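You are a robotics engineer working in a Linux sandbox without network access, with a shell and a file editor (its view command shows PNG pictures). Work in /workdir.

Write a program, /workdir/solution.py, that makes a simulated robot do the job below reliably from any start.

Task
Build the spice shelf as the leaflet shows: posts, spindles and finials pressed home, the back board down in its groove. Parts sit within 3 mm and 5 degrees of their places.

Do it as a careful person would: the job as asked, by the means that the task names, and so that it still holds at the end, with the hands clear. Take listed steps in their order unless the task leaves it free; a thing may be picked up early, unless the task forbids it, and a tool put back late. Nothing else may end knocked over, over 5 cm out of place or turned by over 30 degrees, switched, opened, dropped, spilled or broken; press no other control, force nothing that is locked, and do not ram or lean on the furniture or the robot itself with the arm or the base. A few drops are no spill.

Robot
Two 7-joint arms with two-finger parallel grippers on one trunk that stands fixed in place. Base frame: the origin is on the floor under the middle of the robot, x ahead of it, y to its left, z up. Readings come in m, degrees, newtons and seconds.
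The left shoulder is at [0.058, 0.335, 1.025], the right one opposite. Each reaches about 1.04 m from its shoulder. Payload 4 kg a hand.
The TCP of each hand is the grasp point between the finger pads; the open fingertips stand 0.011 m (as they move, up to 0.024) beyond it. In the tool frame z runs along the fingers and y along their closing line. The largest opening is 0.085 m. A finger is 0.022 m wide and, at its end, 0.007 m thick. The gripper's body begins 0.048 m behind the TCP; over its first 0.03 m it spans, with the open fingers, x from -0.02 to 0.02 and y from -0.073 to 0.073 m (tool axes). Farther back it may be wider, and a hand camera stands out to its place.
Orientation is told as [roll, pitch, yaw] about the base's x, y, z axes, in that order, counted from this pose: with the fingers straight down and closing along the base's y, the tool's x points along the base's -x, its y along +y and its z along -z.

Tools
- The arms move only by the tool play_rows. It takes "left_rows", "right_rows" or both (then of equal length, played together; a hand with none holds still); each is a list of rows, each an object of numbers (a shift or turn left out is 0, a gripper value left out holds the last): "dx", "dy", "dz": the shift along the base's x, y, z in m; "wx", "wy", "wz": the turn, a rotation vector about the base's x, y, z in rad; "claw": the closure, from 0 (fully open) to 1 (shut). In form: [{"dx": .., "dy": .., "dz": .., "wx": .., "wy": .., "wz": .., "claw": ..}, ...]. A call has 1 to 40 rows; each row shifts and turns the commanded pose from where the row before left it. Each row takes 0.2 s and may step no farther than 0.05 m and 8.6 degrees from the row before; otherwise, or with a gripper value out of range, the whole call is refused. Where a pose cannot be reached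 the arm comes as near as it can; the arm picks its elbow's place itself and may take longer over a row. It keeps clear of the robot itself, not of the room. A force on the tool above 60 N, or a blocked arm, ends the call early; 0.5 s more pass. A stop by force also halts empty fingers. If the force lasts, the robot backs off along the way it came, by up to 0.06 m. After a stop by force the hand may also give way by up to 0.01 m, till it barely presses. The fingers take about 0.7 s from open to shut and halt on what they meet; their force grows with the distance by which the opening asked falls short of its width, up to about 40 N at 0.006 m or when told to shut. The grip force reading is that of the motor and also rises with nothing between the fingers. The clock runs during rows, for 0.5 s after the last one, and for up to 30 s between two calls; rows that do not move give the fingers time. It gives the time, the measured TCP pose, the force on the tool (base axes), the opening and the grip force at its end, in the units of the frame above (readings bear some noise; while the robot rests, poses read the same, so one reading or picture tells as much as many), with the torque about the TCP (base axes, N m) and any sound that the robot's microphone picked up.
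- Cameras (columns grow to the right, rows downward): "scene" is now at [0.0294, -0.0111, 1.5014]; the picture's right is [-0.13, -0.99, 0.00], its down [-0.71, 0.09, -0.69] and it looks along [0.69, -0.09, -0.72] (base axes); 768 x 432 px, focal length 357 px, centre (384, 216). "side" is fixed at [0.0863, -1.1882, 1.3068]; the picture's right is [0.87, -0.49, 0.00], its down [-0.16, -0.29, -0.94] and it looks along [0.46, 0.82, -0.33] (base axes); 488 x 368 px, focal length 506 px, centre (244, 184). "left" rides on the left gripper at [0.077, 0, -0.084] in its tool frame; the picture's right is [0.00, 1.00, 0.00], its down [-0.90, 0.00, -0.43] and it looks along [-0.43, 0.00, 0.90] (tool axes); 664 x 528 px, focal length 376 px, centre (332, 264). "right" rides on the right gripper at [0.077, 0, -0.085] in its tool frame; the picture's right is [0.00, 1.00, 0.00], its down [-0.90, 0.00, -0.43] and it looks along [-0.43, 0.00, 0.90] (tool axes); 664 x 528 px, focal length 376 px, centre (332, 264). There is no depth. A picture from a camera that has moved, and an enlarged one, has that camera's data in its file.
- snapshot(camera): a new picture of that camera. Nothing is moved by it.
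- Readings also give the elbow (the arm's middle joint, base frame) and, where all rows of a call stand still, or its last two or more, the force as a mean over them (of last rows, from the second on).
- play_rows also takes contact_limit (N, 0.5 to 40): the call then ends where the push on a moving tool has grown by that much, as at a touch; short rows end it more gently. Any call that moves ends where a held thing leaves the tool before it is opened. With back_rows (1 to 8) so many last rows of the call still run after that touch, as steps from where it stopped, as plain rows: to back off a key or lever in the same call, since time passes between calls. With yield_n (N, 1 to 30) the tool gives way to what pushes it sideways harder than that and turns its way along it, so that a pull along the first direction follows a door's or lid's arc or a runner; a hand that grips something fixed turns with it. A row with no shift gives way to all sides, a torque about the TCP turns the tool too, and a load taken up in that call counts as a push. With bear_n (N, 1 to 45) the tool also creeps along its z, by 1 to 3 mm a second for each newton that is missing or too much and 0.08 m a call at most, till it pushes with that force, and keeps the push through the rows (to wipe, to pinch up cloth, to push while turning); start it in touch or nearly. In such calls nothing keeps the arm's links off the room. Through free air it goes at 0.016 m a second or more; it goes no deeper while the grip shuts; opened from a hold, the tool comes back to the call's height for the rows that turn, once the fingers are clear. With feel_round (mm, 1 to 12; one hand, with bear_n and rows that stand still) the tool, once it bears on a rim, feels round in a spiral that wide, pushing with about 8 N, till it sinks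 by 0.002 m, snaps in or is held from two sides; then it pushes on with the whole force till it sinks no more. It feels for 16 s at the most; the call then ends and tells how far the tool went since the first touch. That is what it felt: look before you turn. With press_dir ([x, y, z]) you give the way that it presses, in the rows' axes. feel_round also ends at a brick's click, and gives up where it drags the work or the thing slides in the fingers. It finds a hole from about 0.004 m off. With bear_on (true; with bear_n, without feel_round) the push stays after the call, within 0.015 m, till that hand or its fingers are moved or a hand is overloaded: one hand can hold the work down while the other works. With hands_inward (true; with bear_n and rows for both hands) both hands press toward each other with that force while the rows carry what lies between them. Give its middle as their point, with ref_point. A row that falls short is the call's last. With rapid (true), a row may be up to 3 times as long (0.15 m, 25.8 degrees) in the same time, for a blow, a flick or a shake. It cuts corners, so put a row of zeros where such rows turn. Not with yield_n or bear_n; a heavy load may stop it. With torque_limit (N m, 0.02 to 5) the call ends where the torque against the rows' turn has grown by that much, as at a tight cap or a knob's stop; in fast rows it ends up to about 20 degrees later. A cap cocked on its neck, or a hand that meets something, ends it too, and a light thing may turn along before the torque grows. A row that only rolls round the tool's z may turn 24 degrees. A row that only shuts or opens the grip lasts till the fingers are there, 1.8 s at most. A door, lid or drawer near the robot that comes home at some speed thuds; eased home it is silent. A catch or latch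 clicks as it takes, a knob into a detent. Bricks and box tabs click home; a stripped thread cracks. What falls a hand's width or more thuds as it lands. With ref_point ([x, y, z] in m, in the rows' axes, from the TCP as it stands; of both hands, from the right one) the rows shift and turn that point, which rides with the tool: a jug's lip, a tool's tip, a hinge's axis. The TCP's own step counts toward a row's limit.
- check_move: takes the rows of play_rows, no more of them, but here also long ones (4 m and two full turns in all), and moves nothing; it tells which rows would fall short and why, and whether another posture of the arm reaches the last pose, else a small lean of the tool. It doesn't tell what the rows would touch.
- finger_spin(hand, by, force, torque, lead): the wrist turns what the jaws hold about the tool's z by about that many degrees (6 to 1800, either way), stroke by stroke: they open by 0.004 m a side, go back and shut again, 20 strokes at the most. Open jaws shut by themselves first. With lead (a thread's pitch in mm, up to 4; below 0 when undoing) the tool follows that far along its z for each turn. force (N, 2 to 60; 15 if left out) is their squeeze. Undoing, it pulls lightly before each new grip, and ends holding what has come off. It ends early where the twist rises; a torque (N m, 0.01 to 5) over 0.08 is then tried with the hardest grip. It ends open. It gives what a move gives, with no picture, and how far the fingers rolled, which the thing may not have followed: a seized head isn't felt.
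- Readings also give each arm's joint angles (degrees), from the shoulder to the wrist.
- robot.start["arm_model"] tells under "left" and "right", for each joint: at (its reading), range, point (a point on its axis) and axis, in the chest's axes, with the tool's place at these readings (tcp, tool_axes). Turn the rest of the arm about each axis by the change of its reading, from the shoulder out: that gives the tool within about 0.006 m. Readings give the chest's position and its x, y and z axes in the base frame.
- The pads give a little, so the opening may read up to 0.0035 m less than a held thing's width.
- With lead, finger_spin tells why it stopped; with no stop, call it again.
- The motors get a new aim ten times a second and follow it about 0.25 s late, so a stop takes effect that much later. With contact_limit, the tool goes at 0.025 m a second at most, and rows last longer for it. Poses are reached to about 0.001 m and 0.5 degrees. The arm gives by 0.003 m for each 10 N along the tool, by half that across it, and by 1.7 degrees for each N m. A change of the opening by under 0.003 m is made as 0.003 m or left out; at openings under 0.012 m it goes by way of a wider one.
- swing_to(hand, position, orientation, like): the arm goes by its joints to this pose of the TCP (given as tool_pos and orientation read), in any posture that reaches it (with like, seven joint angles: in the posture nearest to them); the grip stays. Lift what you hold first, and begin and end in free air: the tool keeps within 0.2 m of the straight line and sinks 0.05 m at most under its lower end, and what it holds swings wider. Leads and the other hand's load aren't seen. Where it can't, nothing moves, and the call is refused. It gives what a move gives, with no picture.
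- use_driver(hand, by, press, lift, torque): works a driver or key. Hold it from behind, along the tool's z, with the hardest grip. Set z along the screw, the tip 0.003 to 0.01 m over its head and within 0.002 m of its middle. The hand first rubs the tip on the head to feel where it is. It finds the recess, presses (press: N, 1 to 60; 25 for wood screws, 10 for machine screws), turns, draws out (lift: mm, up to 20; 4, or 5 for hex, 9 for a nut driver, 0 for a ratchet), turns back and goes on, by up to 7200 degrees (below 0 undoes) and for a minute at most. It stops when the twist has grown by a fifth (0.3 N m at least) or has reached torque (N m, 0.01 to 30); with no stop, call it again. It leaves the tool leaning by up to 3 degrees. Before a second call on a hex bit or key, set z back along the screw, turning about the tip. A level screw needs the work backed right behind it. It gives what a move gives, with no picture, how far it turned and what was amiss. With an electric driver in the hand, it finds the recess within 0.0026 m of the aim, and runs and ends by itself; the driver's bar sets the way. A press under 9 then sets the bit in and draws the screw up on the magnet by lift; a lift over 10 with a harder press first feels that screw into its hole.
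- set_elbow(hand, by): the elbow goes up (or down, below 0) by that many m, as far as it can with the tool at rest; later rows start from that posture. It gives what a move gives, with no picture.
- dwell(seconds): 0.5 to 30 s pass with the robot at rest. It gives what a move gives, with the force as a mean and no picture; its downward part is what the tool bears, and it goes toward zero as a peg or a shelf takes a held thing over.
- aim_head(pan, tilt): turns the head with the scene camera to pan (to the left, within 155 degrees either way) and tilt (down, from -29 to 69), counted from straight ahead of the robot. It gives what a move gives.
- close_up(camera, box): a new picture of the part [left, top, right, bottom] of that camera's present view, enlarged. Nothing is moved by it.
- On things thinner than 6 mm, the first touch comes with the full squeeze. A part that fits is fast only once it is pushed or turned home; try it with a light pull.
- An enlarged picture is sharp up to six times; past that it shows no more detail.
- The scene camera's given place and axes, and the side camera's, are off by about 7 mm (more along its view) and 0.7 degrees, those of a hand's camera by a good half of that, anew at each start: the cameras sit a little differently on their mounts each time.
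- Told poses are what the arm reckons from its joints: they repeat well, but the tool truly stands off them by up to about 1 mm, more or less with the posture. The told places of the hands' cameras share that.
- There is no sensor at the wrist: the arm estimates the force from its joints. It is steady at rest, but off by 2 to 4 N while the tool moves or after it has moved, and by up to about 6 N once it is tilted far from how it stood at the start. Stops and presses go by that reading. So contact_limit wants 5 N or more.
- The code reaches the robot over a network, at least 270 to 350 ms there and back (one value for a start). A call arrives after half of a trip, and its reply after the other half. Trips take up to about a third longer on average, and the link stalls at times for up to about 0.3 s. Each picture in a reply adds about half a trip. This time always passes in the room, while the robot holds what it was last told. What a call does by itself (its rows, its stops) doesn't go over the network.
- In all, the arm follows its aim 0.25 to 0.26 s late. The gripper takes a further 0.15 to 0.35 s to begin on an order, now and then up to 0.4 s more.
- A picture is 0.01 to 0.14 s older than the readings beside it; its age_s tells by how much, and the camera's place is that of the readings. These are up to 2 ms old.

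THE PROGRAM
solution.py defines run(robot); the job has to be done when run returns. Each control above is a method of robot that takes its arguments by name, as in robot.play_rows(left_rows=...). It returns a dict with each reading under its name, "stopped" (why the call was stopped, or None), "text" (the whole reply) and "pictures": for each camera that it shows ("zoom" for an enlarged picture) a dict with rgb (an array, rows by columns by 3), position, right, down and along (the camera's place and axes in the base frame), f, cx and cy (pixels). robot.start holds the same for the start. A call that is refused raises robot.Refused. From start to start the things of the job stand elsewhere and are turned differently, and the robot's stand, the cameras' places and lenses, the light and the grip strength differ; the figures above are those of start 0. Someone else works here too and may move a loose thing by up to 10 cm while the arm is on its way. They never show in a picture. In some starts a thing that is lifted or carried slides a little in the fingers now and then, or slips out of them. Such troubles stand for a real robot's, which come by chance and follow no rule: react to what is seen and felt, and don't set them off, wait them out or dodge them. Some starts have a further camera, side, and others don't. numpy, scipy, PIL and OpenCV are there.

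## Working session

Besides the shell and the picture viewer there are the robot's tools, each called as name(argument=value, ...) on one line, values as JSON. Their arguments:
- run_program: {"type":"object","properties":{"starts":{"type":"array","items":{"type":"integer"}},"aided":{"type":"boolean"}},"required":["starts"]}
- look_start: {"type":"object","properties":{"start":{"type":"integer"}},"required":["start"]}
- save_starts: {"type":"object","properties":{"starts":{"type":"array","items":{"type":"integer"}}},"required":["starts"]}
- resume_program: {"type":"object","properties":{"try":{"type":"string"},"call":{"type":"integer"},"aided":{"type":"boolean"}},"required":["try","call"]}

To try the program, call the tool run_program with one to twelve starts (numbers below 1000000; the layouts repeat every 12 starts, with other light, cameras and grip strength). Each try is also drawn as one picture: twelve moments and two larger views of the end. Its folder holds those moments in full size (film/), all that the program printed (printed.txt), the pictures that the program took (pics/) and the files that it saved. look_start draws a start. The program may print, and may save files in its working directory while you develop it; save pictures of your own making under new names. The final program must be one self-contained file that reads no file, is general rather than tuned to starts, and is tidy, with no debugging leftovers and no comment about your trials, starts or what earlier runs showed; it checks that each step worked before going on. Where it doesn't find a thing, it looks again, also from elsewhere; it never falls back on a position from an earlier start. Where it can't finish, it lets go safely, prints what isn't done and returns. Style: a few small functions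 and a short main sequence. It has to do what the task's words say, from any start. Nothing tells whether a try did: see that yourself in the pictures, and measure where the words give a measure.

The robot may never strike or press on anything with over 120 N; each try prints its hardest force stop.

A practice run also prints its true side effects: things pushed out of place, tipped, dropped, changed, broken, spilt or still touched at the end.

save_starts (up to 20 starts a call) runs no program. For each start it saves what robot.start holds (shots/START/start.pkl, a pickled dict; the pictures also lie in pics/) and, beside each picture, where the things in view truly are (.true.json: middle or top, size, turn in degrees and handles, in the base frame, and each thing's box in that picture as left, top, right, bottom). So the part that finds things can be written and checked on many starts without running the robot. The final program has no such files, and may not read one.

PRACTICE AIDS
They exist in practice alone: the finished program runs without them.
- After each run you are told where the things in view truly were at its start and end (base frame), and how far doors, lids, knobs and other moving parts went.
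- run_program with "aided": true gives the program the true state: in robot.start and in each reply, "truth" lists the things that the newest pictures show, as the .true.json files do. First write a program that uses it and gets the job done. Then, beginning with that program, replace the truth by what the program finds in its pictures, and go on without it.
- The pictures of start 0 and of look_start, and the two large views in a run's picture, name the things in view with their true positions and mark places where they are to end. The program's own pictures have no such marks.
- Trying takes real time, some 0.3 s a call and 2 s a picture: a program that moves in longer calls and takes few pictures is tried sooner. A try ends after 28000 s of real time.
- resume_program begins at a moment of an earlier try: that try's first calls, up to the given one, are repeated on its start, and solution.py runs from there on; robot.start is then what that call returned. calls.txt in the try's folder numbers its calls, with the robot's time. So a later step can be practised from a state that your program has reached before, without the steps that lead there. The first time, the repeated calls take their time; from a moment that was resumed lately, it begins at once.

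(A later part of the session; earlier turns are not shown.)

```bash
cd /workdir && sed -n 561,1130p solution.py
```

```text
def fallen_rail(evidences):
    """The rail's pose from pictures taken from several sides. It is sought by its holes, and by its outline
    as it would be on its narrow side; flat is taken for what is all but flat."""
    def score(pose):
        return sum(evidence.score(pose) for evidence in evidences)

    def fit(seed):
        def nudged(v):
            return shifted(pivoted(seed, v[2:], RAIL.middle(seed)), (v[0], 0, v[1]))

        return nudged(climb(lambda v: score(nudged(v)), np.zeros(5), [0.002, 0.002, 0.01, 0.2, 0.01]))

    views = [evidence.view for evidence in evidences]
    row = match_holes(views, HOLES * Y, (-0.22, -0.02, -0.02), (0.08, 0.02, 0.075), 6)
    seeds = [row @ frame(turn(roll * Y)) @ frame(p=-RAIL_THICKNESS * Z) for roll in (-0.7, 0, 0.7)]
    upended = [resting(RAIL, frame(turn(yaw * Z) @ turn(np.pi / 2 * Y), x * X))
               for x in np.arange(-0.2, -0.05, 0.003) for yaw in (-0.04, 0, 0.04)]
    fits = list(map(fit, seeds + [max(upended, key=score)]))
    pose = max(fits, key=score)
    flat = resting(RAIL, frame(turn(rotvec(pose[:3, :3]) * Z), RAIL.middle(pose)))
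    return flat if pose[2, 2] > 0.98 and abs(pose[2, 3] - flat[2, 3]) < 0.003 else pose


def find_leaflet(views):
    """The leaflet's pose from pictures of both its ends."""
    evidences = [Evidence(view, LEAFLET) for view in views]

    def pose(v):
        return frame(turn(v[2] * Z) @ EASEL, (v[0], v[1], TABLE))

    def score(v):
        return sum(evidence.score(pose(v)) for evidence in evidences)

    return pose(climb(score, max(grid((0.19, -0.14), (0.2, 0.15), 0, 0.02)[0], key=score), [0.01, 0.01, 0.05]))


def locate_rail(view, pose):
    """Slides and turns the rail till its holes lie on those in a picture."""
    holes, pixels = find_holes(view, apply(pose, RAIL_HOLES), RAIL_RADII, 0.012)
    return fit_holes(view, holes, pixels, [0.01, 0.01, 0, 0, 0, 0.03]) @ pose if len(holes) > 1 else pose


def detect(evidence):
    """All the parts of a kind that a picture from above shows."""
    view, kind, found = evidence.view, evidence.kind, []

    def consider(seeds):
        pose = max((fitted(evidence, seed) for seed in seeds), key=evidence.score)
        if evidence.accepts(pose):
            found.append(Part(kind, pose))
            evidence.blank(found[-1])

    for socket in kind.sockets[view.shows(kind.sockets)]:
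        if evidence.quality(kind.standing(socket)) @ (1, 3) > 0.7:
            consider([kind.standing(socket)])
    azimuths = np.arange(0, 360, 10 if kind.pin else 45)
    maps = np.array([evidence.likeness(azimuth) for azimuth in azimuths])
    likely = maps.max(0)
    for _ in range(10):
        row, column = np.unravel_index(likely.argmax(), likely.shape)
        if likely[row, column] < 0.7:
            break
        pixel, azimuth = np.array([column, row]) + 0.5, azimuths[maps[:, row, column].argmax()]
        cv2.circle(likely, (int(column), int(row)), int(2.5 * view.f * kind.radius / view.eye[2]), 0, -1)
        seeds = [settled(view, kind, pixel, azimuth + spin) for spin in range(0, 360, 180 if kind.pin else 90)]
        middle = kind.middle(seeds[0])
        if -0.3 < middle[0] < 0.4 and abs(middle[1]) < 0.56:
            consider(seeds + ([] if kind.pin else [kind.standing(middle - kind.radius * Z)]))
    return found


# ---------------------------------------------------------------- one arm

UPPER_ARM, FOREARM, WRIST_TO_TCP = 0.4208, 0.3143, 0.3095
REACH, FULL_REACH, OPEN = 0.727, 0.736, 0.085
CAMERA = frame(np.array([[0, -0.9029, -0.43], [1, 0, 0], [0, -0.43, 0.9029]]), (0.077, 0, -0.0845))
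PAD_CORNER = np.array([0.011, 0.0441, -0.0262])
TOOL_DOWN = np.diag([-1.0, 1, -1])


def wrapped(angle):
    return (angle + np.pi) % (2 * np.pi) - np.pi


def fingertip(width):
    return np.interp(width, [0, 0.02, 0.04, 0.06, OPEN], [0.024, 0.0235, 0.0218, 0.0182, 0.011])


def hand_balls(width):
    """Balls (x, y, z, radius) in the tool's frame that take in the hand; the larger ones with room to spare."""
    h, tip = width / 2, fingertip(width)
    half = [(x, y, tip, 0) for x in np.linspace(-0.011, 0.011, 4) for y in (h, h + 0.007)]
    half += [(x, h + 0.0065, tip - z, 0.0065) for x in (-0.0055, 0.0055) for z in (0.011, 0.019, 0.027, 0.035)]
    half += [(0, h + 0.014, tip - 0.05, 0.017), (0, max(0.035, h + 0.012), tip - 0.072, 0.024),
             (0, 0.035, -0.08, 0.024), (0, 0.013, -0.07, 0.022), (0.055, 0.027, -0.152, 0.028)]
    middle = [(0, 0, -0.105, 0.044), (-0.04, 0, -0.097, 0.03), (0.08, 0, -0.092, 0.03)]
    middle += [(0, 0, -z, 0.055) for z in np.arange(0.15, 0.34, 0.045)]
    return np.r_[half, np.multiply(half, (1, -1, 1, 1)), middle]


def hand_mask(view, tool, width):
    """The pixels of a hand's own picture that its fingers may cover."""
    mask, balls = np.zeros(view.rgb.shape[:2], np.uint8), hand_balls(width)
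    balls = balls[(balls[:, 2] > -0.075)]
    points = apply(tool, balls[:, :3])
    for point, uv, radius in zip(points, view.project(points), balls[:, 3]):
        size = view.f * max(radius, 0.002) / np.linalg.norm(point - view.eye)
        cv2.circle(mask, (int(uv[0]), int(uv[1])), int(1.2 * size), 1, -1)
    return mask > 0


def find_pad(views, camera, side):
    """The pixel of the corner at which an open finger's bright metal meets its dark pad."""
    ends = views[0].project(PAD_CORNER * (1, side, 1) + np.array([0.03 * Z, 0 * Z, -0.005 * X]), camera)
    rim = np.concatenate([np.linspace(a, b, 12)[1:-1] for a, b in zip(ends, ends[1:])])
    outward = np.repeat(unit(np.diff(ends, axis=0))[:, ::-1] * (side, -side), 10, 0)
    shifts = grid((-35, -35), (35, 35), 0, 0.4).reshape(-1, 1, 3)[..., :2]
    light = np.mean([np.log(view.rgb.min(-1) + 20) for view in views], 0)
    rise = views[0].sample(rim + shifts + outward, light) - views[0].sample(rim + shifts - outward, light)
    return ends[1] + shifts[rise.reshape(-1, 2, 10).mean(2).clip(0).prod(1).argmax(), 0]


def sighting(point, R, distance):
    """The tool's pose, with axes R, in which the hand camera looks at a point from that far."""
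    camera = frame(R) @ CAMERA
    return frame(R, point - camera[:3, 3] - camera[:3, 2] * distance)


class Arm:
    """Moves one arm and takes its pictures, all in the kit's frame. sounds counts what the robot hears."""

    def __init__(self, robot, side, kit, sounds):
        self.robot, self.side, self.kit, self.sounds = robot, side, kit, sounds
        self.sign = 1 if side == "left" else -1
        self.reading = robot.start
        self.mount = np.eye(4)
        self.tray_tint = None
        self.load, self.hold, self.picked, self.tried = None, None, None, []
        self.base_shoulder = np.add(robot.start["chest position"], robot.start["arm_model"][side]["point"][1])
        self.base_aim = self.base_pose

    def read(self, name):
        return np.array(self.reading[f"{self.side}_{name}"])

    @property
    def base_pose(self):
        R = Rotation.from_euler("xyz", self.read("orientation"), degrees=True).as_matrix()
        return frame(R @ TOOL_DOWN, self.read("tool_pos"))

    @property
    def pose(self):
        return inverse(self.kit) @ self.base_pose

    @property
    def aim(self):
        """Where the tool would be with no load on it."""
        return inverse(self.kit) @ self.base_aim

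    @property
    def shoulder(self):
        return apply(inverse(self.kit), self.base_shoulder)

    @property
    def force(self):
        return self.read("ft_force") @ self.kit[:3, :3]

    @property
    def width(self):
        return float(self.read("grip_width"))

    @property
    def held(self):
        """The pose of the part in the fingers."""
        return self.pose @ self.hold

    @property
    def snapped(self):
        """Whether one more part has been heard to snap home, besides any that have popped out."""
        return self.sounds["snap"] > self.sounds["pop"]

    @property
    def wound(self):
        """Whether the elbow or the wrist has turned far toward a stop."""
        return (abs(self.read("joint angles")[2::2]) > (75, 100, 150)).any()

    @property
    def balls(self):
        """Balls that take in the hand and what it holds."""
        points = apply(self.hold, self.load.kind.points) if self.load else np.zeros((0, 3))
        return np.r_[hand_balls(self.width), np.pad(points, ((0, 0), (0, 1)))]

    @property
    def rest(self):
        """A pose out to the side, clear of the other arm's way."""
        return inverse(self.kit) @ frame(leaning(35 * self.sign, 0), (0.39, 0.58 * self.sign, SHELF_HEIGHT + 0.3))

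    @property
    def outstretched(self):
        """A pose high over the table with the wrist nearly straight, so that it can turn over on the spot."""
        return inverse(self.kit) @ frame(leaning(0, 55), (0.68, 0.35 * self.sign, SHELF_HEIGHT + 0.42))

    def bearing(self, point):
        return azimuth_of(point - self.shoulder)

    def strain(self, poses, reach=REACH):
        """How awkward each pose is for the arm; infinite where it is out of reach."""
        x, z = poses[..., :3, 0], poses[..., :3, 2]
        wrist = poses[..., :3, 3] - WRIST_TO_TCP * z - self.shoulder
        far = np.linalg.norm(wrist, axis=-1)
        ahead = wrist / far[..., None]
        across = unit(np.cross(Z, ahead))
        bend = np.clip((far ** 2 + FOREARM ** 2 - UPPER_ARM ** 2) / (2 * far * FOREARM), -1, 1)[..., None]
        forearm = ahead * bend - np.cross(ahead, across) * np.sqrt(1 - bend ** 2)
        pitch = (forearm * z).sum(-1)
        neutral = -across + ((across * z).sum(-1) / (1.001 + pitch))[..., None] * (forearm + z)
        roll = abs(np.degrees(np.arctan2((x * neutral).sum(-1), (poses[..., :3, 1] * neutral).sum(-1))))
        cost = (np.maximum(far - 0.69, 0) / 0.03) ** 2 + (np.maximum(0.42 - far, 0) / 0.1) ** 2 + (roll / 130) ** 4
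        return np.where((far < reach) & (far > 0.3) & (pitch > -0.25) & (roll < 150), cost, np.inf)

    def within_reach(self, T):
        """The pose, drawn level toward the shoulder as far as the arm's length calls for."""
        reach = T[:3, 3] - WRIST_TO_TCP * T[:3, 2] - self.shoulder
        most = np.sqrt(max(REACH ** 2 - reach[2] ** 2, 0.01))
        return shifted(T, reach * (1, 1, 0) * min(most / np.hypot(*reach[:2]) - 1, 0))

    def roll_of(self, T):
        """The tool's lean, and its turn from the camera pointing away from the shoulder."""
        axis = np.cross(-Z, T[:3, 2])
        lean = axis * np.arccos(np.clip(-T[2, 2], -1, 1)) / max(np.linalg.norm(axis), 1e-9)
        camera, out = turn(-lean) @ T[:3, 0], T[:3, 3] - WRIST_TO_TCP * T[:3, 2] - self.shoulder
        bearing = np.arctan2(out[1], out[0])
        return lean, bearing + wrapped(np.arctan2(camera[1], camera[0]) - bearing)

    def line(self, start, end, speed):
        """Poses 0.2 s apart from start to end; the wrist never rolls past its stop."""
        (lean0, yaw0), (lean1, yaw1) = self.roll_of(start), self.roll_of(end)
        if np.linalg.norm(rotvec(start[:3, :3].T @ end[:3, :3])) < 0.6:
            yaw1 = yaw0 + wrapped(yaw1 - yaw0)
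        shift = end[:3, 3] - start[:3, 3]
        angle = np.linalg.norm(lean1 - lean0) + abs(yaw1 - yaw0)
        steps = int(np.ceil(max(np.linalg.norm(shift) / (0.2 * speed), angle / 0.14, 1e-6)))
        return [frame(turn(lean0 + s * (lean1 - lean0)) @ leaning(np.degrees(yaw0 + s * (yaw1 - yaw0)), 0),
                      start[:3, 3] + s * shift) for s in np.arange(1, steps + 1) / steps]

    def call(self, rows, **options):
        self.reading = self.robot.play_rows(**{f"{self.side}_rows": rows}, **options)
        for heard in re.findall(r"heard: (.*)", self.reading["text"]):
            self.sounds.update(re.findall(r"\w+", heard))
        if self.load and (self.width < 0.004 or "left the tool" in self.reading["text"]):
            print(f"The {self.load.kind.name} has slipped out of the fingers.")
            self.load, self.base_aim = None, self.base_pose
            raise Dropped("a part slipped out of the fingers")

    def play(self, poses, loaded=False, **options):
        """Follows the poses; False if the robot stopped on the way. Unless the tool ends loaded,
        the next move is reckoned from where it came to rest."""
        for first in range(0, len(poses), 40):
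            path = [self.base_aim] + [self.kit @ T for T in poses[first:first + 40]]
            steps = (np.r_[b[:3, 3] - a[:3, 3], rotvec(b[:3, :3] @ a[:3, :3].T)] for a, b in zip(path, path[1:]))
            self.call([dict(zip(("dx", "dy", "dz", "wx", "wy", "wz"), step.tolist())) for step in steps], **options)
            self.base_aim = path[-1]
            if self.reading["stopped"]:
                break
        if self.reading["stopped"] or not loaded:
            self.base_aim = self.base_pose
        return not self.reading["stopped"]

    def move(self, *targets, speed=0.15, **options):
        poses = [self.aim]
        for target in targets:
            poses += self.line(poses[-1], target, speed)
        return self.play(poses[1:] + poses[-1:] * 2, **options)

    def probe(self, shift, force):
        """Goes straight on till the push has grown by a force; True if it came to that."""
        start, along = self.aim, unit(shift)
        if self.move(shifted(start, shift), loaded=True, contact_limit=force):
            return False
        self.base_aim = self.kit @ shifted(start, along * ((self.pose - start)[:3, 3] @ along))
        return True

    def feel(self, force, radius):
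        """Bears down and feels round for a hole; True if it found one."""
        self.call([{}] * 10, bear_n=force, feel_round=radius, press_dir=[0, 0, -1])
        self.base_aim = self.base_pose
        return self.snapped or "it sank" in self.reading["text"]

    def push(self, force, floor):
        """Presses down bit by bit, giving way to side loads, till a snap is heard, or the push has
        grown by a force, or the tool is down at a height; then eases off. True if it snapped."""
        free = self.force
        for _ in range(20):
            load = self.force - free
            if self.snapped or load[2] > force or self.pose[2, 3] < floor:
                break
            self.play([shifted(self.aim, 0.0003 * load * (1, 1, 0) - 0.003 * Z)] * 3, loaded=True)
        self.play([self.pose] * 3)
        return self.snapped

    def pull(self, shift, force):
        """Draws the load upward bit by bit, on a straight line however the arm gives; False if it sticks."""
        start, free = self.pose[:3, 3], self.force
        for _ in range(20):
            done = (self.pose[2, 3] - start[2]) / shift[2]
            astray = self.pose[:3, 3] - start - done * shift
            if done >= 1 or (free - self.force)[2] > force:
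                break
            self.play([shifted(self.aim, 0.004 * unit(shift) - astray)] * 3, loaded=True)
        self.play([self.pose] * 3)
        return done >= 1

    def rise(self):
        self.move(self.within_reach(withdrawn(self.pose, 0.07)), speed=0.1)

    def grip(self, width):
        self.call([{"claw": float(np.clip(1 - width / OPEN, 0, 1))}])

    def swing(self, target):
        """Goes to a pose in free air by the joints, and ends with the elbow up."""
        T = self.kit @ target
        like = [-self.sign * float(azimuth_of(T[:3, 3] - self.base_shoulder)), 20, 0, 85, 0, 75, 0]
        angles = Rotation.from_matrix(T[:3, :3] @ TOOL_DOWN).as_euler("xyz", degrees=True)
        self.reading = self.robot.swing_to(hand=self.side, position=T[:3, 3].tolist(),
                                           orientation=angles.tolist(), like=like)
        self.base_aim = self.base_pose

    def look(self):
        reply = self.robot.snapshot(camera=self.side)
        view = View(reply["pictures"][self.side])
        view.told[:3, 3] = self.read("tool_pos") + view.told[:3, :3] @ CAMERA[:3, :3].T @ CAMERA[:3, 3]
        view.pose = inverse(self.kit) @ view.told @ self.mount
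        view.hidden, view.tray_tint = hand_mask(view, self.pose, self.width), self.tray_tint
        return view

    def adjust(self, sightings, pads=()):
        """Fits the kit's pose and the camera's mount to the holes and the pads that some pictures show; the
        tool may stand a little off its told pose in each. Gives the misfit that is left, in pixels."""
        def poses(v):
            return self.kit @ frame(turn(v[3] * Z), v[:3]), frame(turn(v[7:10]), v[4:7])

        def pixels(v):
            kit, mount = poses(v)
            misses = [view.project(holes, inverse(kit) @ view.told @ frame(turn(off[3:]), off[:3]) @ mount) - uv
                      for (view, holes, uv), off in zip(sightings, v[10:].reshape(-1, 6))]
            misses += [view.project([corner], CAMERA @ mount) - uv for view, corner, uv in pads]
            return np.concatenate(misses).ravel()

        doubt = np.repeat([0.004, 0.005] + [0.0005, 0.001] * len(sightings), 3)
        fit = least_squares(lambda v: np.r_[pixels(v) / 0.15, v[4:] / doubt], np.zeros(4 + len(doubt)),
                            x_scale=1e-3, loss="soft_l1")
        miss = np.percentile(abs(pixels(fit.x)), 80)
        self.kit, self.mount = poses(fit.x)
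        return miss


# ---------------------------------------------------------------- room, holds and ways

def room(poses, balls, parts, fixtures=FIXTURES):
    """For each pose, how near the balls that it carries come to the parts and the fixtures."""
    points = (balls[:, :3] @ poses[:, :3, :3].transpose(0, 2, 1) + poses[:, None, :3, 3]).astype(np.float32)
    least = np.full(len(poses), 0.05)
    for pose, boxes in [(np.eye(4), np.insert(fixtures, 4, -0.3, axis=1))] + [(p.pose, p.kind.boxes) for p in parts]:
        local = np.moveaxis(apply(inverse(pose).astype(np.float32), points), -1, 0)
        for box in boxes.astype(np.float32).reshape(-1, 3, 2):
            out = [np.maximum(low - axis, axis - high) for axis, (low, high) in zip(local, box)]
            distance = np.sqrt(sum(np.maximum(o, 0) ** 2 for o in out)) + np.minimum(np.max(out, 0), 0)
            least = np.minimum(least, (distance - balls[:, 3]).min(1))
    return least


def apart(part, others):
    return room(part.pose[None], part.kind.core, others, FIXTURES[:0])[0]


class Holds:
    """Ways to hold a part: the tool's poses in the part's frame with a cost for each, the width
    of the grip and the opening before it. spins are the turns that leave the part as it was;
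    slant is how steep the fingers' closing line may be, and dip how steep the fingers must be."""

    def __init__(self, rated, width, opening, spins=(0,), reach=REACH, lift=0.05, slant=0.27, dip=0.45):
        self.poses, self.costs = np.array([pose for pose, _ in rated]), np.array([cost for _, cost in rated])
        self.width, self.opening, self.reach = width, opening, reach
        self.lift, self.slant, self.dip = lift, slant, dip
        self.spins = np.array([frame(turn(spin * Z)) for spin in np.radians(spins)])


def pinch(point, along, closing, width, aside, inset):
    """The tool's pose that has a point on its pads, aside of their middle and inset from their tips."""
    R = np.stack([np.cross(closing, along), closing, along], 1)
    return frame(R, point - R @ (aside, 0, fingertip(width) - inset))


PAD_SPOTS = [(0, 0.012), (0, 0.008), (0, 0.005), (0.003, 0.008), (-0.003, 0.008),
             (0.005, 0.0055), (-0.005, 0.0055), (0.007, 0.0035), (-0.007, 0.0035)]


def side_holds(kind):
    width, rated = 2 * kind.radius, []
    for angle, flip, (rank, grip), (aside, inset) in itertools.product(
            np.radians(np.arange(0, 151, 10)), (1, -1), enumerate(kind.grips), PAD_SPOTS):
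        along = -np.sin(angle) * X - np.cos(angle) * Z
        rated.append((pinch(grip * Z, along, flip * Y, width, aside, inset), 0.3 * rank + (0.006 / inset) ** 2))
    return Holds(rated, width, width + 0.011, range(0, 360, 10))


def end_holds(kind):
    """Grips on both ends of a part; a finial is round enough to be gripped aslant, too."""
    rated = [(pinch(kind.length / 2 * Z, X, np.cos(angle) * Z + np.sin(angle) * Y, kind.length, aside, inset),
              1.5 + (0.006 / inset) ** 2)
             for angle in np.radians(np.arange(0, 360, 180 if kind.pin else 20)) for aside, inset in PAD_SPOTS]
    return Holds(rated, kind.length, min(kind.length + 0.011, OPEN), range(0, 360, 10))


def top_holds(kind):
    """The shut fingers' ends on the top of a part."""
    rated = [(pinch(kind.length * Z, -np.sin(angle) * X - np.cos(angle) * Z, Y, 0, 0, 0), (angle / 0.1) ** 2)
             for angle in np.radians([0, 5, 10, 15])]
    return Holds(rated, 0, 0, range(0, 360, 10))


def shove_holds(kind, toward):
    """The shut fingers behind a lying part, their ends a little under its axis, or on top of it to roll it."""
    rated, sideways = [], not toward[2]
    edge = kind.length / 2 * Z - toward * (0, kind.radius, kind.length / 2)
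    for roll, lean, aside in itertools.product(range(0, 360, 30), (0, 10, -10, 25, -25, 40, -40), (0, 1, -1)):
        R = turn(np.radians(roll) * X) @ turn(np.radians(lean) * Y) @ np.stack([-Z, Y, X], 1)
        tips = [edge + 0.003 * X - (0.002 + 0.011 * abs(toward @ R[:, :2]).sum()) * toward]
        if abs(toward @ R[:, 0]) > 0.9 and sideways:
            tips += [kind.centre * Z + (0.005 - kind.radius) * X + ahead * toward for ahead in (-0.005, 0, 0.005)]
        offset = aside * np.cross(X, toward) * (0.22 * kind.length if sideways else 0.004)
        cost = abs(aside) + abs(np.sin(np.radians(2 * roll)))
        rated += [(frame(R, tip + offset - R[:, 2] * fingertip(0)), cost + 0.3 * rank) for rank, tip in enumerate(tips)]
    return Holds(rated, 0, 0)


def rake_holds(kind, toward, past):
    """The side of the shut fingers, held nearly level, on top of a lying part and reaching some way past it."""
    rated, level = [], np.stack([-X, np.cross(toward, X), -toward], 1)
    for swing, pitch, roll in np.radians(list(itertools.product(range(-50, 51, 5), (20, 25, 30), (0, 35, -35)))):
        R = turn(swing * X) @ level @ turn(-pitch * Y)
        tcp = kind.centre * Z + R @ (kind.radius + 0.007, 0, past - fingertip(0))
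        rated.append((frame(R @ turn(roll * Z), tcp), abs(swing) + abs(roll)))
    return Holds(rated, 0, 0, reach=FULL_REACH, slant=0.8, dip=0.3)


def strip_grips(points, width, inset):
    """Grips across the rail or the back board, with the hand leaning along it."""
    return [(pinch(point, np.sin(angle) * Y - np.cos(angle) * Z, flip * X, width, 0, inset), (point[1] / 0.02) ** 2)
            for point in points for angle in np.radians(np.arange(-50, 51, 5)) for flip in (1, -1)]


def rail_holds(roll, spare, insets):
    """Grips with the fingers rolled about the rail's length; aslant, they take it by two of its edges."""
    rolled, middle = np.radians(roll) * Y, RAIL.centre * Z
    width = abs(turn(rolled)[0]) @ (0.02, 0, RAIL_THICKNESS)
    rated = [(pivoted(pose, rolled, middle), cost + 300 * (0.009 - inset) + abs(np.sin(2 * rolled[1])))
             for inset in insets if inset > 0 or roll % 90 == 0
             for pose, cost in strip_grips(middle + np.outer([0, -0.02, 0.02, -0.04, 0.04], Y), width, inset)]
    return Holds(rated, width, width + spare, slant=0.8)


RAIL_HOLDS = rail_holds(0, 0.014, (0.009, 0.005))
BOARD_HOLDS = Holds(strip_grips([np.array([0, y, 0.079]) for y in np.linspace(-0.04, 0.04, 9)], 0.008, 0.013),
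                    0.008, 0.036, reach=FULL_REACH, lift=0)


def best_spins(arm, pose, holds, parts, wanted=True):
    """For each hold on a part at a pose, the cost of the easiest pose of the tool, and that pose."""
    tools = pose @ holds.spins[None] @ holds.poses[:, None]
    down, slant = -tools[..., 2, 2], abs(tools[..., 2, 1])
    costs = np.full(down.shape, np.inf)
    open_to = (down > holds.dip) & (slant < holds.slant) & np.reshape(wanted, (-1, 1))
    raised = tools[open_to] + np.pad(holds.lift * Z[:, None], ((0, 1), (3, 0)))
    costs[open_to] = np.maximum(arm.strain(tools[open_to], holds.reach), arm.strain(raised, holds.reach))
    costs += 1.5 * (1 - down) + 1.8 * (slant / holds.slant) ** 2
    for failed in arm.tried:
        costs += 3 * (abs((tools - failed) * (1, 1, 1, 20)).max((2, 3)) < 0.25)
    open_to = np.isfinite(costs)
    if open_to.any():
        closed = hand_balls(holds.width)
        gap = room(tools[open_to], np.r_[hand_balls(holds.opening), closed[closed[:, 3] == 0]], parts)
        costs[open_to] += np.where(gap > 0.001, 0.0015 / np.maximum(gap, 0.001), np.inf)
    return costs.min(1), tools[np.arange(len(tools)), costs.argmin(1)]


class Plan:
    """The cheapest way for an arm to take a part to one of some goals; each goal has a cost of its own."""

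    def __init__(self, arm, part, holds, goals, others):
        self.arm, self.part, self.holds, self.start, self.cost = arm, part, holds, part.pose, np.inf
        picking, picks = best_spins(arm, part.pose, holds, others)
        for goal, extra in goals if np.isfinite(picking).any() else []:
            placing, places = best_spins(arm, goal, holds, others, np.isfinite(picking))
            costs = holds.costs + picking + placing + extra
            if costs.min() < self.cost:
                self.cost, self.goal = costs.min(), goal
                self.pick, self.place = picks[costs.argmin()], places[costs.argmin()]

    def picking(self):
        """The tool's pose on the part as it has last been seen; None if that has moved off."""
        part = self.part
        shift = part.middle - part.kind.middle(self.start)
        if np.linalg.norm(shift) > 0.005 or part.pose[:3, 2] @ self.start[:3, 2] < 0.98:
            return None
        if isinstance(part.kind, Turned) and part.pose[2, 2] > 0.9:
            return shifted(self.pick, shift)
        return part.pose @ inverse(self.start) @ self.pick

    def placing(self):
        """The tool's pose that has the held part at its goal."""
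        spun = self.place @ inverse(self.pick) @ self.start
        return frame(spun[:3, :3], self.goal[:3, 3]) @ inverse(self.arm.hold)


def cheapest(plans):
    plan = min(plans, key=lambda plan: plan.cost, default=None)
    return plan if plan and np.isfinite(plan.cost) else None


def way(arm, target, parts):
    """The lowest way to a target that keeps clear of things: straight up, across, straight down."""
    start, balls = arm.pose, arm.balls
    for height in min(start[2, 3], target[2, 3]) + np.arange(0, 0.3, 0.01):
        up, over = (shifted(T, Z * max(height - T[2, 3], 0)) for T in (start, target))
        if room(np.array([arm.within_reach(T) for T in [up] + arm.line(up, over, 0.05)]), balls, parts).min() > 0.012:
            break
    upright, across = (0.07, 0.07) if arm.load else (0.1, 0.18)
    poses = arm.line(start, up, upright) + arm.line(up, over, across) + arm.line(over, target, upright)
    return [arm.within_reach(T) for T in poses]


# ---------------------------------------------------------------- the bench

LOOKOUTS = [np.array([x, y, TRAY]) for x, y in ((-0.01, -0.3), (-0.19, -0.2), (-0.19, 0.1), (-0.01, 0), (-0.01, 0.3),
                                                  (-0.19, 0.38), (-0.12, -0.48), (0.1, -0.2), (0.1, 0.2))]


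class Bench:
    """The arms, and what is known of the parts."""

    def __init__(self, robot):
        kit, self.sounds = find_kit(robot), collections.Counter()
        self.arms, self.busy = [Arm(robot, side, kit, self.sounds) for side in ("left", "right")], None
        self.lost_at, self.chance = LOOKOUTS[0], np.random.default_rng(0)
        self.rail, self.board = Part(RAIL, frame(p=RAIL_REST)), Part(BOARD, frame(p=BOARD_REST))
        self.leaflet = Part(LEAFLET_ROOM, np.eye(4))
        self.parts = [self.rail, self.board, self.leaflet] + [Part(SPINDLE, SPINDLE.standing(p)) for p in SPINDLE_RESTS]

    def prepare(self):
        for arm in self.arms:
            arm.swing(arm.rest)
        self.arms = [arm for arm in self.arms if np.linalg.norm(arm.shoulder[:2]) < 0.88]
        for arm in self.arms:
            self.use(arm)
            kit = self.arms[0].kit
            if not any(self.calibrate(arm, kit, y) for y in (0.03, 0.07, -0.01)):
                raise Unfinished("the shelf's holes can't be made out")
        for kind in (POST, FINIAL):
            self.search(kind)

    def others(self, part):
        return [other for other in self.parts if other is not part]

    def loose(self, kind):
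        return [part for part in self.parts if part.kind is kind and not part.built]

    def use(self, arm):
        """Sends the other arm aside, and unwinds this one if need be."""
```

```bash
cd /workdir && sed -n 1131,1700p solution.py
```

```text
        if self.busy not in (None, arm):
            self.travel(self.busy, self.busy.rest)
        self.busy = arm
        if arm and arm.wound:
            self.travel(arm, arm.outstretched)
            with contextlib.suppress(arm.robot.Refused):
                arm.swing(arm.outstretched)

    def travel(self, arm, target):
        for _ in range(2):
            poses = way(arm, target, self.others(arm.load))
            if arm.play(poses + poses[-1:] * 2):
                return
            arm.rise()
        raise Unfinished("something is in the arm's way")

    def viewpoint(self, arm, point, distance, side):
        """The cost and the pose of the best look at a point: straight down, or aslant from a side (1 or -1)."""
        angles = (((50, 42), side * np.array([70, 50, 90, 30])) if side
                  else ((25, 32, 40, 48, 56, 64), (0, -30, 30, -60, 60)))
        poses = np.array([sighting(point, leaning(arm.bearing(point) + swing, tilt), distance)
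                          for tilt, swing in itertools.product(*angles)])
        costs = arm.strain(poses) + 0.1 * np.arange(len(poses))
        costs[room(poses, hand_balls(OPEN), self.parts) < 0.012] = np.inf
        return costs.min(), poses[costs.argmin()]

    def look_down(self, point, distance=0.3, side=0):
        """A picture from over a point, or None if neither hand gets there."""
        costs = [self.viewpoint(arm, point, distance, side)[0] + 1.5 * (arm is not self.busy)
                 + 3 * np.linalg.norm(point - arm.shoulder) for arm in self.arms]
        if not np.isfinite(min(costs)):
            return None
        arm = self.arms[int(np.argmin(costs))]
        self.use(arm)
        self.travel(arm, self.viewpoint(arm, point, distance, side)[1])
        if arm.width < 0.08:
            arm.grip(OPEN)
        return self.register(arm.look())

    def calibrate(self, arm, kit, aside):
        """Finds a roughly known kit and the camera's mount exactly, from the shelf's holes seen from three sides."""
        point, sightings = np.array([-0.045, aside * arm.sign, 0]), []
        arm.kit, arm.mount = kit, np.eye(4)
        for swing, tilt, distance in ((0, 22, 0.27), (75, 25, 0.21), (-75, 25, 0.21)):
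            self.travel(arm, sighting(point, leaning(arm.bearing(point) + swing, tilt), distance))
            view = arm.look()
            if not sightings:
                arm.kit = arm.kit @ find_shelf(view)
                view.pose = inverse(arm.kit) @ view.told
                tray = grid((-0.095, -0.15), (-0.07, 0.15), TRAY, 0.003)
                arm.tray_tint = np.median(view.sample(view.project(tray), tints(view.rgb))[view.shows(tray)], 0)
            sightings.append((view, *find_holes(view, HOLES, HOLE_RADII, 0.014)))
            if len(sightings[-1][1]) < (3 if swing else 7):
                return False
            arm.adjust(sightings)
        views, camera = [view for view, _, _ in sightings], CAMERA @ shifted(arm.mount, -Z * arm.mount[2, 3])
        pads = [(view, PAD_CORNER * (1, side, 1), find_pad(views, camera, side)) for side in (1, -1)]
        return arm.adjust(sightings, pads) < 0.4

    def follow(self, motion, view):
        """Takes account of the kit having slid on the table."""
        motion = frame(turn(rotvec(motion[:3, :3]) * Z), motion[:3, 3] * (1, 1, 0))
        view.pose = inverse(motion) @ view.pose
        for arm in self.arms:
            arm.kit = arm.kit @ motion

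    def register(self, view):
        """Follows the kit by the open holes of the shelf, or by those of the rail once that is on.
        Till then it follows the rail, too. Gives the picture back."""
        rail = self.rail
        holes, radii = (apply(rail.pose, RAIL_HOLES), RAIL_RADII) if rail.built else (HOLES, HOLE_RADII)
        filled = [part.pose[1, 3] for part in self.parts if part.built and (part.kind is POST or not rail.built)]
        free = np.array([all(abs(y - other) > 0.01 for other in filled) for y in HOLE_Y])
        for search in (0.01, 0.018):
            seen, pixels = find_holes(view, holes[free], radii[free], search)
            if len(seen):
                self.follow(fit_holes(view, seen, pixels, [0.003, 0.003, 0.0007, 0, 0, 0.003]), view)
                break
        if not rail.built:
            rail.pose = locate_rail(view, rail.pose)
        return view

    def evidence(self, view, kind, sought=None):
        evidence = Evidence(view, kind)
        for part in self.others(sought):
            if part.kind in (kind, RAIL) or part.built:
                evidence.blank(part)
        return evidence

    def spotted(self, view, kind):
        """The new parts of a kind that a picture shows, but for any that are just drawn on the leaflet."""
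        def in_sight(part):
            ray = np.linspace(np.r_[part.middle, 0], np.r_[view.eye, 0], 30)
            return room(np.eye(4)[None], ray, [self.leaflet], FIXTURES[:0])[0] > 0

        return list(filter(in_sight, detect(self.evidence(view, kind))))

    def missing(self, kind):
        return sum(part.kind is kind for part in self.parts) < kind.count

    def search(self, kind, closely=False):
        """Looks over the bench, beginning where a part was last lost, till all of a kind are accounted for."""
        for point in [self.lost_at] + sorted(LOOKOUTS, key=lambda point: np.linalg.norm(point - self.lost_at)):
            view = self.missing(kind) and self.look_down(point)
            if view and closely:
                hints = self.spotted(view, kind)
                for hint in hints:
                    self.survey(kind, hint.middle, [hint])
                if point is self.lost_at:
                    self.survey(kind, point)
            elif view:
                for each in filter(self.missing, (POST, SPINDLE, FINIAL)):
                    self.parts += self.spotted(view, each)

    def search_behind(self, kind):
        """Sees just where the leaflet stands, and looks past both its ends for a part that has rolled off the tray."""
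        views = [view for y in (0.3, -0.3) if (view := self.look_down(np.array([0.25, y, TABLE])))]
        if len(views) == 2:
            self.leaflet.kind, self.leaflet.pose = LEAFLET, find_leaflet(views)
        for view in views:
            self.parts += self.spotted(view, kind) if self.missing(kind) else []

    def survey(self, kind, point, hints=()):
        """Looks at a place from three sides for a missing part, however it lies or leans there."""
        views = [self.look_down(point * (1, 1, 0), 0.25, side) for side in (1, 0, -1) if self.missing(kind)]
        evidences = [self.evidence(view, kind) for view in views if view]
        if len(evidences) > 1:
            pose = triangulate(evidences, point, 0.06, hints)
            if (mean_quality(evidences, pose) > (0.45, 0.2)).all():
                self.parts.append(Part(kind, pose))
        elif evidences:
            self.parts += hints

    def find_rail(self):
        views = [self.look_down(x * X, 0.28) for x in (-0.08, -0.2, 0.02)]
        self.rail.pose = fallen_rail([self.evidence(view, RAIL, self.rail) for view in views if view])

    def forget(self, part, near):
        self.parts.remove(part)
        self.lost_at = near * (1, 1, 0)

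    def locate(self, part, view):
        """Updates a part's pose from a picture; False if that doesn't show it there."""
        evidence = self.evidence(view, part.kind, part)
        if found := evidence.accepts(pose := evidence.refine(part.pose)):
            part.pose = pose
        return found

    def staging(self, part, seat):
        """Free places on the tray where a part can be laid, each with the cost of building it in from there."""
        kind, others = part.kind, self.others(part)
        spots = np.array([frame(p=p) for p in grid((-0.1, -0.37), (0.11, 0.38), TRAY, 0.01).reshape(-1, 3)])
        ring = np.array([np.r_[r * heading(a) + 0.008 * Z, 0]
                         for a in range(0, 360, 15) for r in (0.01, 0.02, 0.03, 0.04)])
        free = spots[room(spots, ring, others) > 0.0065][:, :3, 3]
        goals = []
        for arm in self.arms:
            detour = abs(free[:, 1] - max(part.middle[1], -0.22))
            spot = free[(abs(np.linalg.norm(free - arm.shoulder, axis=1) - 0.65) + 0.3 * detour).argmin()]
            for swing in range(-90, 91, 30):
                laid = Part(kind, kind.lying(spot, arm.bearing(spot) + 180 + swing))
                if laid.level:
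                    goals.append((laid.pose, Plan(arm, laid, side_holds(kind), [(seat, 0)], others).cost))
        return [goal for goal in goals if np.isfinite(goal[1])]

    def direct(self, part, holds, seat):
        return cheapest(Plan(arm, part, holds, [(seat, 0.5 * (arm is not self.busy))], self.others(part))
                        for arm in self.arms)

    def plan(self, part, seat):
        """How to build a part in, or else how to lay it on the tray so that this can be done."""
        plan = self.direct(part, side_holds(part.kind), seat)
        if plan and plan.cost < 8 and part.level:
            return plan
        goals = [(pose, cost + 1) for pose, cost in self.staging(part, seat)]
        plans = [Plan(arm, part, holds(part.kind), goals, self.others(part))
                 for arm in self.arms for holds in (side_holds, end_holds)]
        return cheapest(plans + [plan] * bool(plan and part.level)) or plan

    def plan_shove(self, part):
        """How to push a part that is hemmed in to where it can be gripped; failing that, anywhere but into another."""
        kind, others, plans = part.kind, self.others(part), []
        for toward, distance in itertools.product((Y, -Y, Z, -Z), (0.006, 0.012, 0.025)):
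            goal = shifted(part.pose, unit(part.pose[:3, :3] @ toward * (1, 1, 0)) * distance)
            costs = [30 - 200 * distance + 10 * self.chance.random()]
            if room(goal[None], kind.core, others) > -0.002:
                costs += [best_spins(arm, goal, holds(kind), others)[0].min() + 4 * self.chance.random()
                          for arm in self.arms for holds in (side_holds, end_holds)]
            if apart(Part(kind, goal), others) > -0.001:
                plans += [Plan(arm, part, shove_holds(kind, toward), [(goal, min(costs))], others) for arm in self.arms]
        return cheapest(plans)

    def plan_rake(self, part):
        """How to roll a part nearer that lies too far off to be gripped."""
        return cheapest(Plan(arm, part, rake_holds(part.kind, toward, distance + 0.005),
                             [(part.pose @ frame(p=distance * toward), -500 * distance)], self.others(part))
                        for arm in self.arms for toward in (Y, -Y) for distance in (0.003, 0.007, 0.012, 0.02))

    def plan_rail(self, places):
        """How to lay the rail at the first free one of some places, as nearly flat as can be."""
        others = self.others(self.rail)
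        free = [x for x in places if apart(Part(RAIL, resting(RAIL, frame(p=x * X))), others) > 0.002]
        goals = [(resting(RAIL, frame(turn(roll * Y), x * X - turn(roll * Y)[:, 2] * RAIL.centre)), 8 * roll ** 2)
                 for x in free[:1] for roll in np.radians([0, 20, -20, 40, -40, 55, -55, 70, -70])]
        return cheapest(Plan(arm, self.rail, rail_holds(roll, 0.006, (0.009, 0.005, 0.002, -0.002)), goals, others)
                        for arm in self.arms for roll in range(-120, 121, 15))

    def approach(self, plan):
        """Brings the hand over a part and gives a picture from there."""
        self.use(plan.arm)
        plan.arm.grip(plan.holds.opening)
        self.travel(plan.arm, withdrawn(plan.pick, 0.05))
        return plan.arm.look()


# ---------------------------------------------------------------- taking and leaving

def close_in(bench, plan):
    """Brings the hand over a part and sees just where that is, from above if need be; False if it has moved off."""
    part, view = plan.part, bench.approach(plan)
    found = bench.locate(part, bench.register(view) if part.built else view)
    if not found and (view := bench.look_down(part.middle, 0.24)):
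        found = bench.locate(part, view) and plan.picking() is not None and bench.approach(plan)
    if found and plan.picking() is not None:
        return True
    bench.forget(part, part.middle)
    return False


def descend(plan):
    """Brings the fingers down to a part; False if it has moved off or something is in their way."""
    arm, tool = plan.arm, plan.picking()
    return (tool is not None and arm.move(arm.within_reach(withdrawn(tool, 0.03)), speed=0.1)
            and arm.move(tool, loaded=plan.holds.width == 0, contact_limit=10))


def take(plan, slack=0.003):
    """Grips a part; False if it isn't in the fingers."""
    arm, part, planned = plan.arm, plan.part, inverse(plan.pick) @ plan.start
    if descend(plan):
        arm.grip(0)
        if plan.holds.width - slack < arm.width < np.ptp(apply(planned, part.kind.solids)[..., 1]) + slack:
            seen = inverse(arm.pose) @ part.pose
            arm.load, arm.picked = part, arm.pose
            arm.hold = shifted(planned, (part.kind.middle(seen) - part.kind.middle(planned)) * (1, 0, 1))
            return True
    arm.tried.append(plan.pick)
    arm.grip(plan.holds.opening)
    arm.rise()
    return False


def let_go(arm):
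    arm.load = None
    arm.grip(min(arm.width + 0.012, OPEN))
    arm.rise()


def lay(bench, arm, tool):
    """Sets the held part down with the tool at a pose."""
    bench.travel(arm, shifted(tool, 0.025 * Z))
    arm.move(tool, contact_limit=6)
    let_go(arm)


def put_back(bench, arm):
    lay(bench, arm, arm.picked)


def shove(bench, plan):
    """Pushes a part along with the shut fingers; on top of it they roll it, which takes twice the way."""
    arm = plan.arm
    if descend(plan):
        stroke = (plan.place - plan.pick)[:3, 3] * (2 if (arm.pose - arm.aim)[2, 3] > 0.002 else 1)
        arm.move(arm.within_reach(shifted(arm.aim, stroke + 0.003 * unit(stroke))), contact_limit=8)
    arm.rise()
    bench.forget(plan.part, plan.goal[:3, 3])


def move_rail(bench, *places):
    """Lays the rail at one of some places, if it can be gripped, and sees where it has come to lie."""
    if plan := bench.plan_rail(places):
        bench.register(bench.approach(plan))
        try:
            if take(plan, slack=0.0105):
                lay(bench, plan.arm, plan.placing())
        except Dropped:
            let_go(plan.arm)
    bench.find_rail()


def leave_built(plan):
    plan.part.built, plan.part.pose = True, plan.goal
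    let_go(plan.arm)


# ---------------------------------------------------------------- posts, spindles and finials

def cleared(bench, arm, pose):
    """A pose raised till the hand and its load have room there."""
    while room(arm.within_reach(pose)[None], arm.balls, bench.others(arm.load)) < 0.012:
        pose = shifted(pose, 0.005 * Z)
    return pose


def skirt_holder(bench, arm):
    """Carries a part from behind the posts' holder round its end: falling on its edge, it would roll off the tray."""
    x, y, _ = arm.load.middle
    if x > 0.035 and y < -0.23:
        bench.travel(arm, cleared(bench, arm, shifted(arm.pose, (np.clip(x, 0.08, 0.1) - x, -0.21 - y, 0))))


def overlook(bench, plan):
    """A pose over a part's place, as far back as it takes for the camera to see that past the fingers."""
    tool = plan.placing()
    for back in np.arange(0.015, 0.09, 0.005):
        pose = shifted(tool, 0.025 * Z - back * unit(tool[:3, 0] * (1, 1, 0)))
        seen = apply(inverse(pose @ CAMERA), plan.goal[:3, 3] + plan.part.kind.pin * Z)
        if seen[1] < -0.1 * seen[2]:
            break
    return cleared(bench, plan.arm, pose)


def enter(bench, plan, radius):
    """Brings the held part into its hole or onto its pin, feeling round if need be; True if it is there."""
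    arm = plan.arm
    bench.travel(arm, overlook(bench, plan))
    bench.register(arm.look())
    tool = plan.placing()
    bench.travel(arm, shifted(tool, 0.017 * Z))
    arm.move(shifted(tool, -0.008 * Z), contact_limit=7)

    def inside():
        return arm.snapped or arm.pose[2, 3] < tool[2, 3] + 0.004

    if not inside():
        arm.push(7, tool[2, 3] + 0.004)
    return inside() or arm.feel(10, radius) or inside()


def tamp(bench, part):
    """Presses a part home from above with the shut fingers, if it is seen in its place; True if it is home."""
    seat, plan = part.pose, bench.direct(part, top_holds(part.kind), part.pose)
    if plan is None:
        raise Unfinished(f"a {part.kind.name} can't be pressed home")
    if not close_in(bench, plan):
        return False
    arm, top = plan.arm, plan.pick[2, 3]
    arm.move(shifted(plan.pick, 0.012 * Z), speed=0.07)
    arm.move(shifted(plan.pick, -0.006 * Z), contact_limit=7)
    part.pose, home = seat, arm.push(35, top - 0.003) or abs(arm.pose[2, 3] - top) < 0.002
    arm.rise()
    if not home:
        bench.forget(part, part.middle)
    return home


def press(bench, plan):
    """Presses the held part home, and from above if it slides in the fingers; True if it is home."""
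    arm = plan.arm
    inside = any(enter(bench, plan, radius) for radius in (4, 8))
    arm.push(30 if inside else 20, plan.placing()[2, 3] - 0.0025)
    if not (inside or arm.snapped):
        put_back(bench, arm)
        bench.forget(plan.part, plan.part.middle)
        return False
    leave_built(plan)
    return arm.snapped or tamp(bench, plan.part)


def options(bench, parts, seat):
    """Plans for loose parts, the plainest first: to grip one, to do so with the rail moved aside, to free one."""
    yield from (bench.plan(part, seat) for part in parts)
    if not bench.rail.built and apart(bench.rail, parts) < 0.03:
        move_rail(bench, *((-0.18, -0.172, -0.124) if bench.rail.middle[0] > -0.15 else (-0.11, -0.1)))
        yield from (bench.plan(part, seat) for part in parts)
    yield from map(bench.plan_shove, parts)
    yield from map(bench.plan_rake, parts)


def choose(bench, kind, seat):
    """The plan for a loose part of a kind: one that is in the seat's way, else the nearest, the front row first."""
    bench.search(kind, closely=kind is not FINIAL)
    bench.search(kind)
    if bench.missing(kind) or any(part.middle[0] > 0.145 for part in bench.loose(kind)):
        bench.search_behind(kind)
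    parts = sorted(bench.loose(kind), key=lambda part: abs(part.middle[1] - seat[1, 3]) + part.middle[0] / 2)
    parts = [part for part in parts if apart(Part(kind, seat), [part]) < 0.002] or parts
    if plan := next(filter(None, options(bench, parts, seat)), None):
        return plan
    raise Unfinished(f"no {kind.name} can be {'gripped' if parts else 'found'}")


def advance(bench, plan, seat):
    """Shoves a part, lays it elsewhere or builds it in, as the plan has it; True if it is then home."""
    if plan.holds.width == 0:
        shove(bench, plan)
    elif not take(plan):
        bench.forget(plan.part, plan.part.middle)
    else:
        skirt_holder(bench, plan.arm)
        if plan.goal is seat:
            return press(bench, plan)
        lay(bench, plan.arm, plan.placing())
        plan.part.pose = plan.goal
    return False


def fit_turned(bench, kind, point):
    """Finds a post, spindle or finial and presses it home at a point."""
    seat = kind.standing(point)
    for _ in range(20):
        plan = choose(bench, kind, seat)
        try:
            if close_in(bench, plan) and advance(bench, plan, seat):
                bench.sounds["snap"] = min(bench.sounds["snap"] - 1, bench.sounds["pop"])
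                return
        except Dropped:
            bench.forget(plan.part, plan.arm.pose[:3, 3])
            let_go(plan.arm)
    raise Unfinished(f"a {kind.name} won't go in")


# ---------------------------------------------------------------- the rail

def seat_rail(bench, plan):
    """Takes the rail and lowers it over the pins; True if it has come down on the shoulders."""
    arm = plan.arm
    bench.use(arm)
    view = bench.look_down(np.array([-0.02, 0, 0.03]), 0.25)
    bench.follow(Evidence(view, SPINDLE_ROW).refine(np.eye(4)), view)
    bench.register(bench.approach(plan))
    if not take(plan):
        return False
    tool = plan.placing()
    bench.travel(arm, shifted(tool, 0.035 * Z))
    arm.move(shifted(tool, 0.027 * Z), speed=0.05)
    arm.move(shifted(tool, -0.01 * Z), contact_limit=7)
    if arm.pose[2, 3] > tool[2, 3] + 0.004:
        arm.feel(10, 3)
    arm.push(15, tool[2, 3] - 0.003)
    if arm.pose[2, 3] > tool[2, 3] + 0.002:
        put_back(bench, arm)
        return False
    leave_built(plan)
    return True


def fit_rail(bench):
    """Puts the rail on; if it has fallen askew or into a corner, it is first laid on its rests again."""
    rail = bench.rail
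    for _ in range(8):
        plan = rail.level and bench.direct(rail, RAIL_HOLDS, frame(p=RAIL_HOME))
        if not plan:
            move_rail(bench, -0.108, -0.118, -0.1)
            continue
        try:
            if seat_rail(bench, plan):
                return
        except Dropped:
            let_go(plan.arm)
        bench.find_rail()
    raise Unfinished("the rail won't go on")


# ---------------------------------------------------------------- the back board

FREE_LEAN = np.radians(4.25)


def take_board(bench):
    """Lifts the back board out of its slot. Where it stands at the end of the arms' reach, it is
    leaned toward the robot as little as will do."""
    board = bench.board
    evidence = Evidence(bench.look_down(np.array([0.03, 0, 0.03])), BOARD)
    places = (evidence.refine(frame(p=p)) for p in (BOARD_REST, BOARD_HOME, 0.02 * X, 0.078 * X + TRAY * Z))
    if (standing := next(filter(evidence.accepts, places), None)) is None:
        raise Unfinished("the back board isn't seen standing")
    for lean in np.radians([0, 3] + list(np.arange(5, 11, 0.25))):
        free = pivoted(standing, -min(lean, FREE_LEAN) * Y, standing[:3, 3] + 0.01 * Z)
        board.pose = pivoted(free, -max(lean - FREE_LEAN, 0) * Y, apply(free, 0.075 * Z))
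        if plan := bench.direct(board, BOARD_HOLDS, frame(p=BOARD_HOME)):
            break
    else:
        raise Unfinished("the back board is out of reach")
    bench.approach(plan)
    if take(plan):
        if plan.arm.pull(0.026 * free[:3, 2], 12):
            return plan
        let_go(plan.arm)
    board.pose = standing
    return None


def slot_board(bench, arm):
    """Feels the held board into the groove, one corner first; True if it went down all the way."""
    flat = frame(p=(0.02, 0, 0)) @ inverse(arm.hold)
    bench.travel(arm, shifted(flat, 0.015 * Z))
    arm.probe(-0.03 * Z, 10)
    arm.hold = inverse(arm.pose) @ shifted(arm.held, -Z * arm.held[2, 3])
    corner = np.array([0.0335, 0.165, 0])

    def tipped(shift, lean, pitch):
        pose = pivoted(frame(p=BOARD_HOME * (1, 1, 0)), np.radians([-pitch, -lean, 0]), corner)
        return shifted(pose, shift) @ inverse(arm.hold)

    arm.move(shifted(arm.pose, 0.012 * Z), tipped((0.003, -0.012, 0.008), 6, 2.5), speed=0.05)
    arm.move(tipped((0.003, -0.012, -0.003), 6, 2.5), tipped((-0.004, -0.012, -0.0035), 6, 2.5),
             tipped((-0.002, -0.012, -0.004), 6, 2.5), speed=0.01, loaded=True)
    arm.probe(0.027 * Y, 7)
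    dy = (arm.aim - tipped((0, 0, 0), 6, 2.5))[1, 3]
    arm.move(*(tipped((-0.002, dy + 0.001, -0.004), 6, pitch) for pitch in np.linspace(2.5, 0, 8)),
             *(tipped((0, dy, -0.004), lean, 0) for lean in (4, 2, 0)), speed=0.01, loaded=True)
    arm.probe(-0.02 * Z, 12)
    return arm.held[2, 3] < 0.002 - GROOVE_DEPTH and abs(arm.held[1, 3]) < 0.005


def fit_board(bench):
    for _ in range(4):
        try:
            if plan := take_board(bench):
                if not any(slot_board(bench, plan.arm) for _ in range(3)):
                    break
                return leave_built(plan)
        except Dropped:
            let_go(bench.busy)
    raise Unfinished("the back board won't go into its groove")


# ---------------------------------------------------------------- the job

STEPS = ([("the corner posts", fit_turned, POST, hole) for hole in POST.sockets]
         + [("the spindles", fit_turned, SPINDLE, hole) for hole in HOLES[1:8]]
         + [("the rail", fit_rail)]
         + [("the finials", fit_turned, FINIAL, pin) for pin in FINIAL.sockets]
         + [("the back board", fit_board)])


def clear_hands(bench):
    """Sets down whatever is still held, and takes the hands away."""
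    arm = bench.busy
    if arm and arm.load is bench.board:
        arm.probe(-0.15 * Z, 6)
        let_go(arm)
    elif arm and arm.load:
        put_back(bench, arm)
    bench.use(None)


def run(robot):
    bench, steps = None, list(STEPS)
    try:
        bench = Bench(robot)
        bench.prepare()
        while steps:
            _, step, *arguments = steps[0]
            step(bench, *arguments)
            steps.pop(0)
        print("The shelf is built.")
    except Exception as trouble:
        print(f"Stopped: {trouble}. Not done: {', '.join(dict.fromkeys(step[0] for step in steps))}.")
    if bench:
        with contextlib.suppress(Unfinished, Dropped, robot.Refused):
            clear_hands(bench)
```

```bash
cd /workdir && cp solution.py solution_v8b_clean.py && md5sum solution.py
```

```text
de28a35d66b1ed1cd5e5b9639df415b4  solution.py
```

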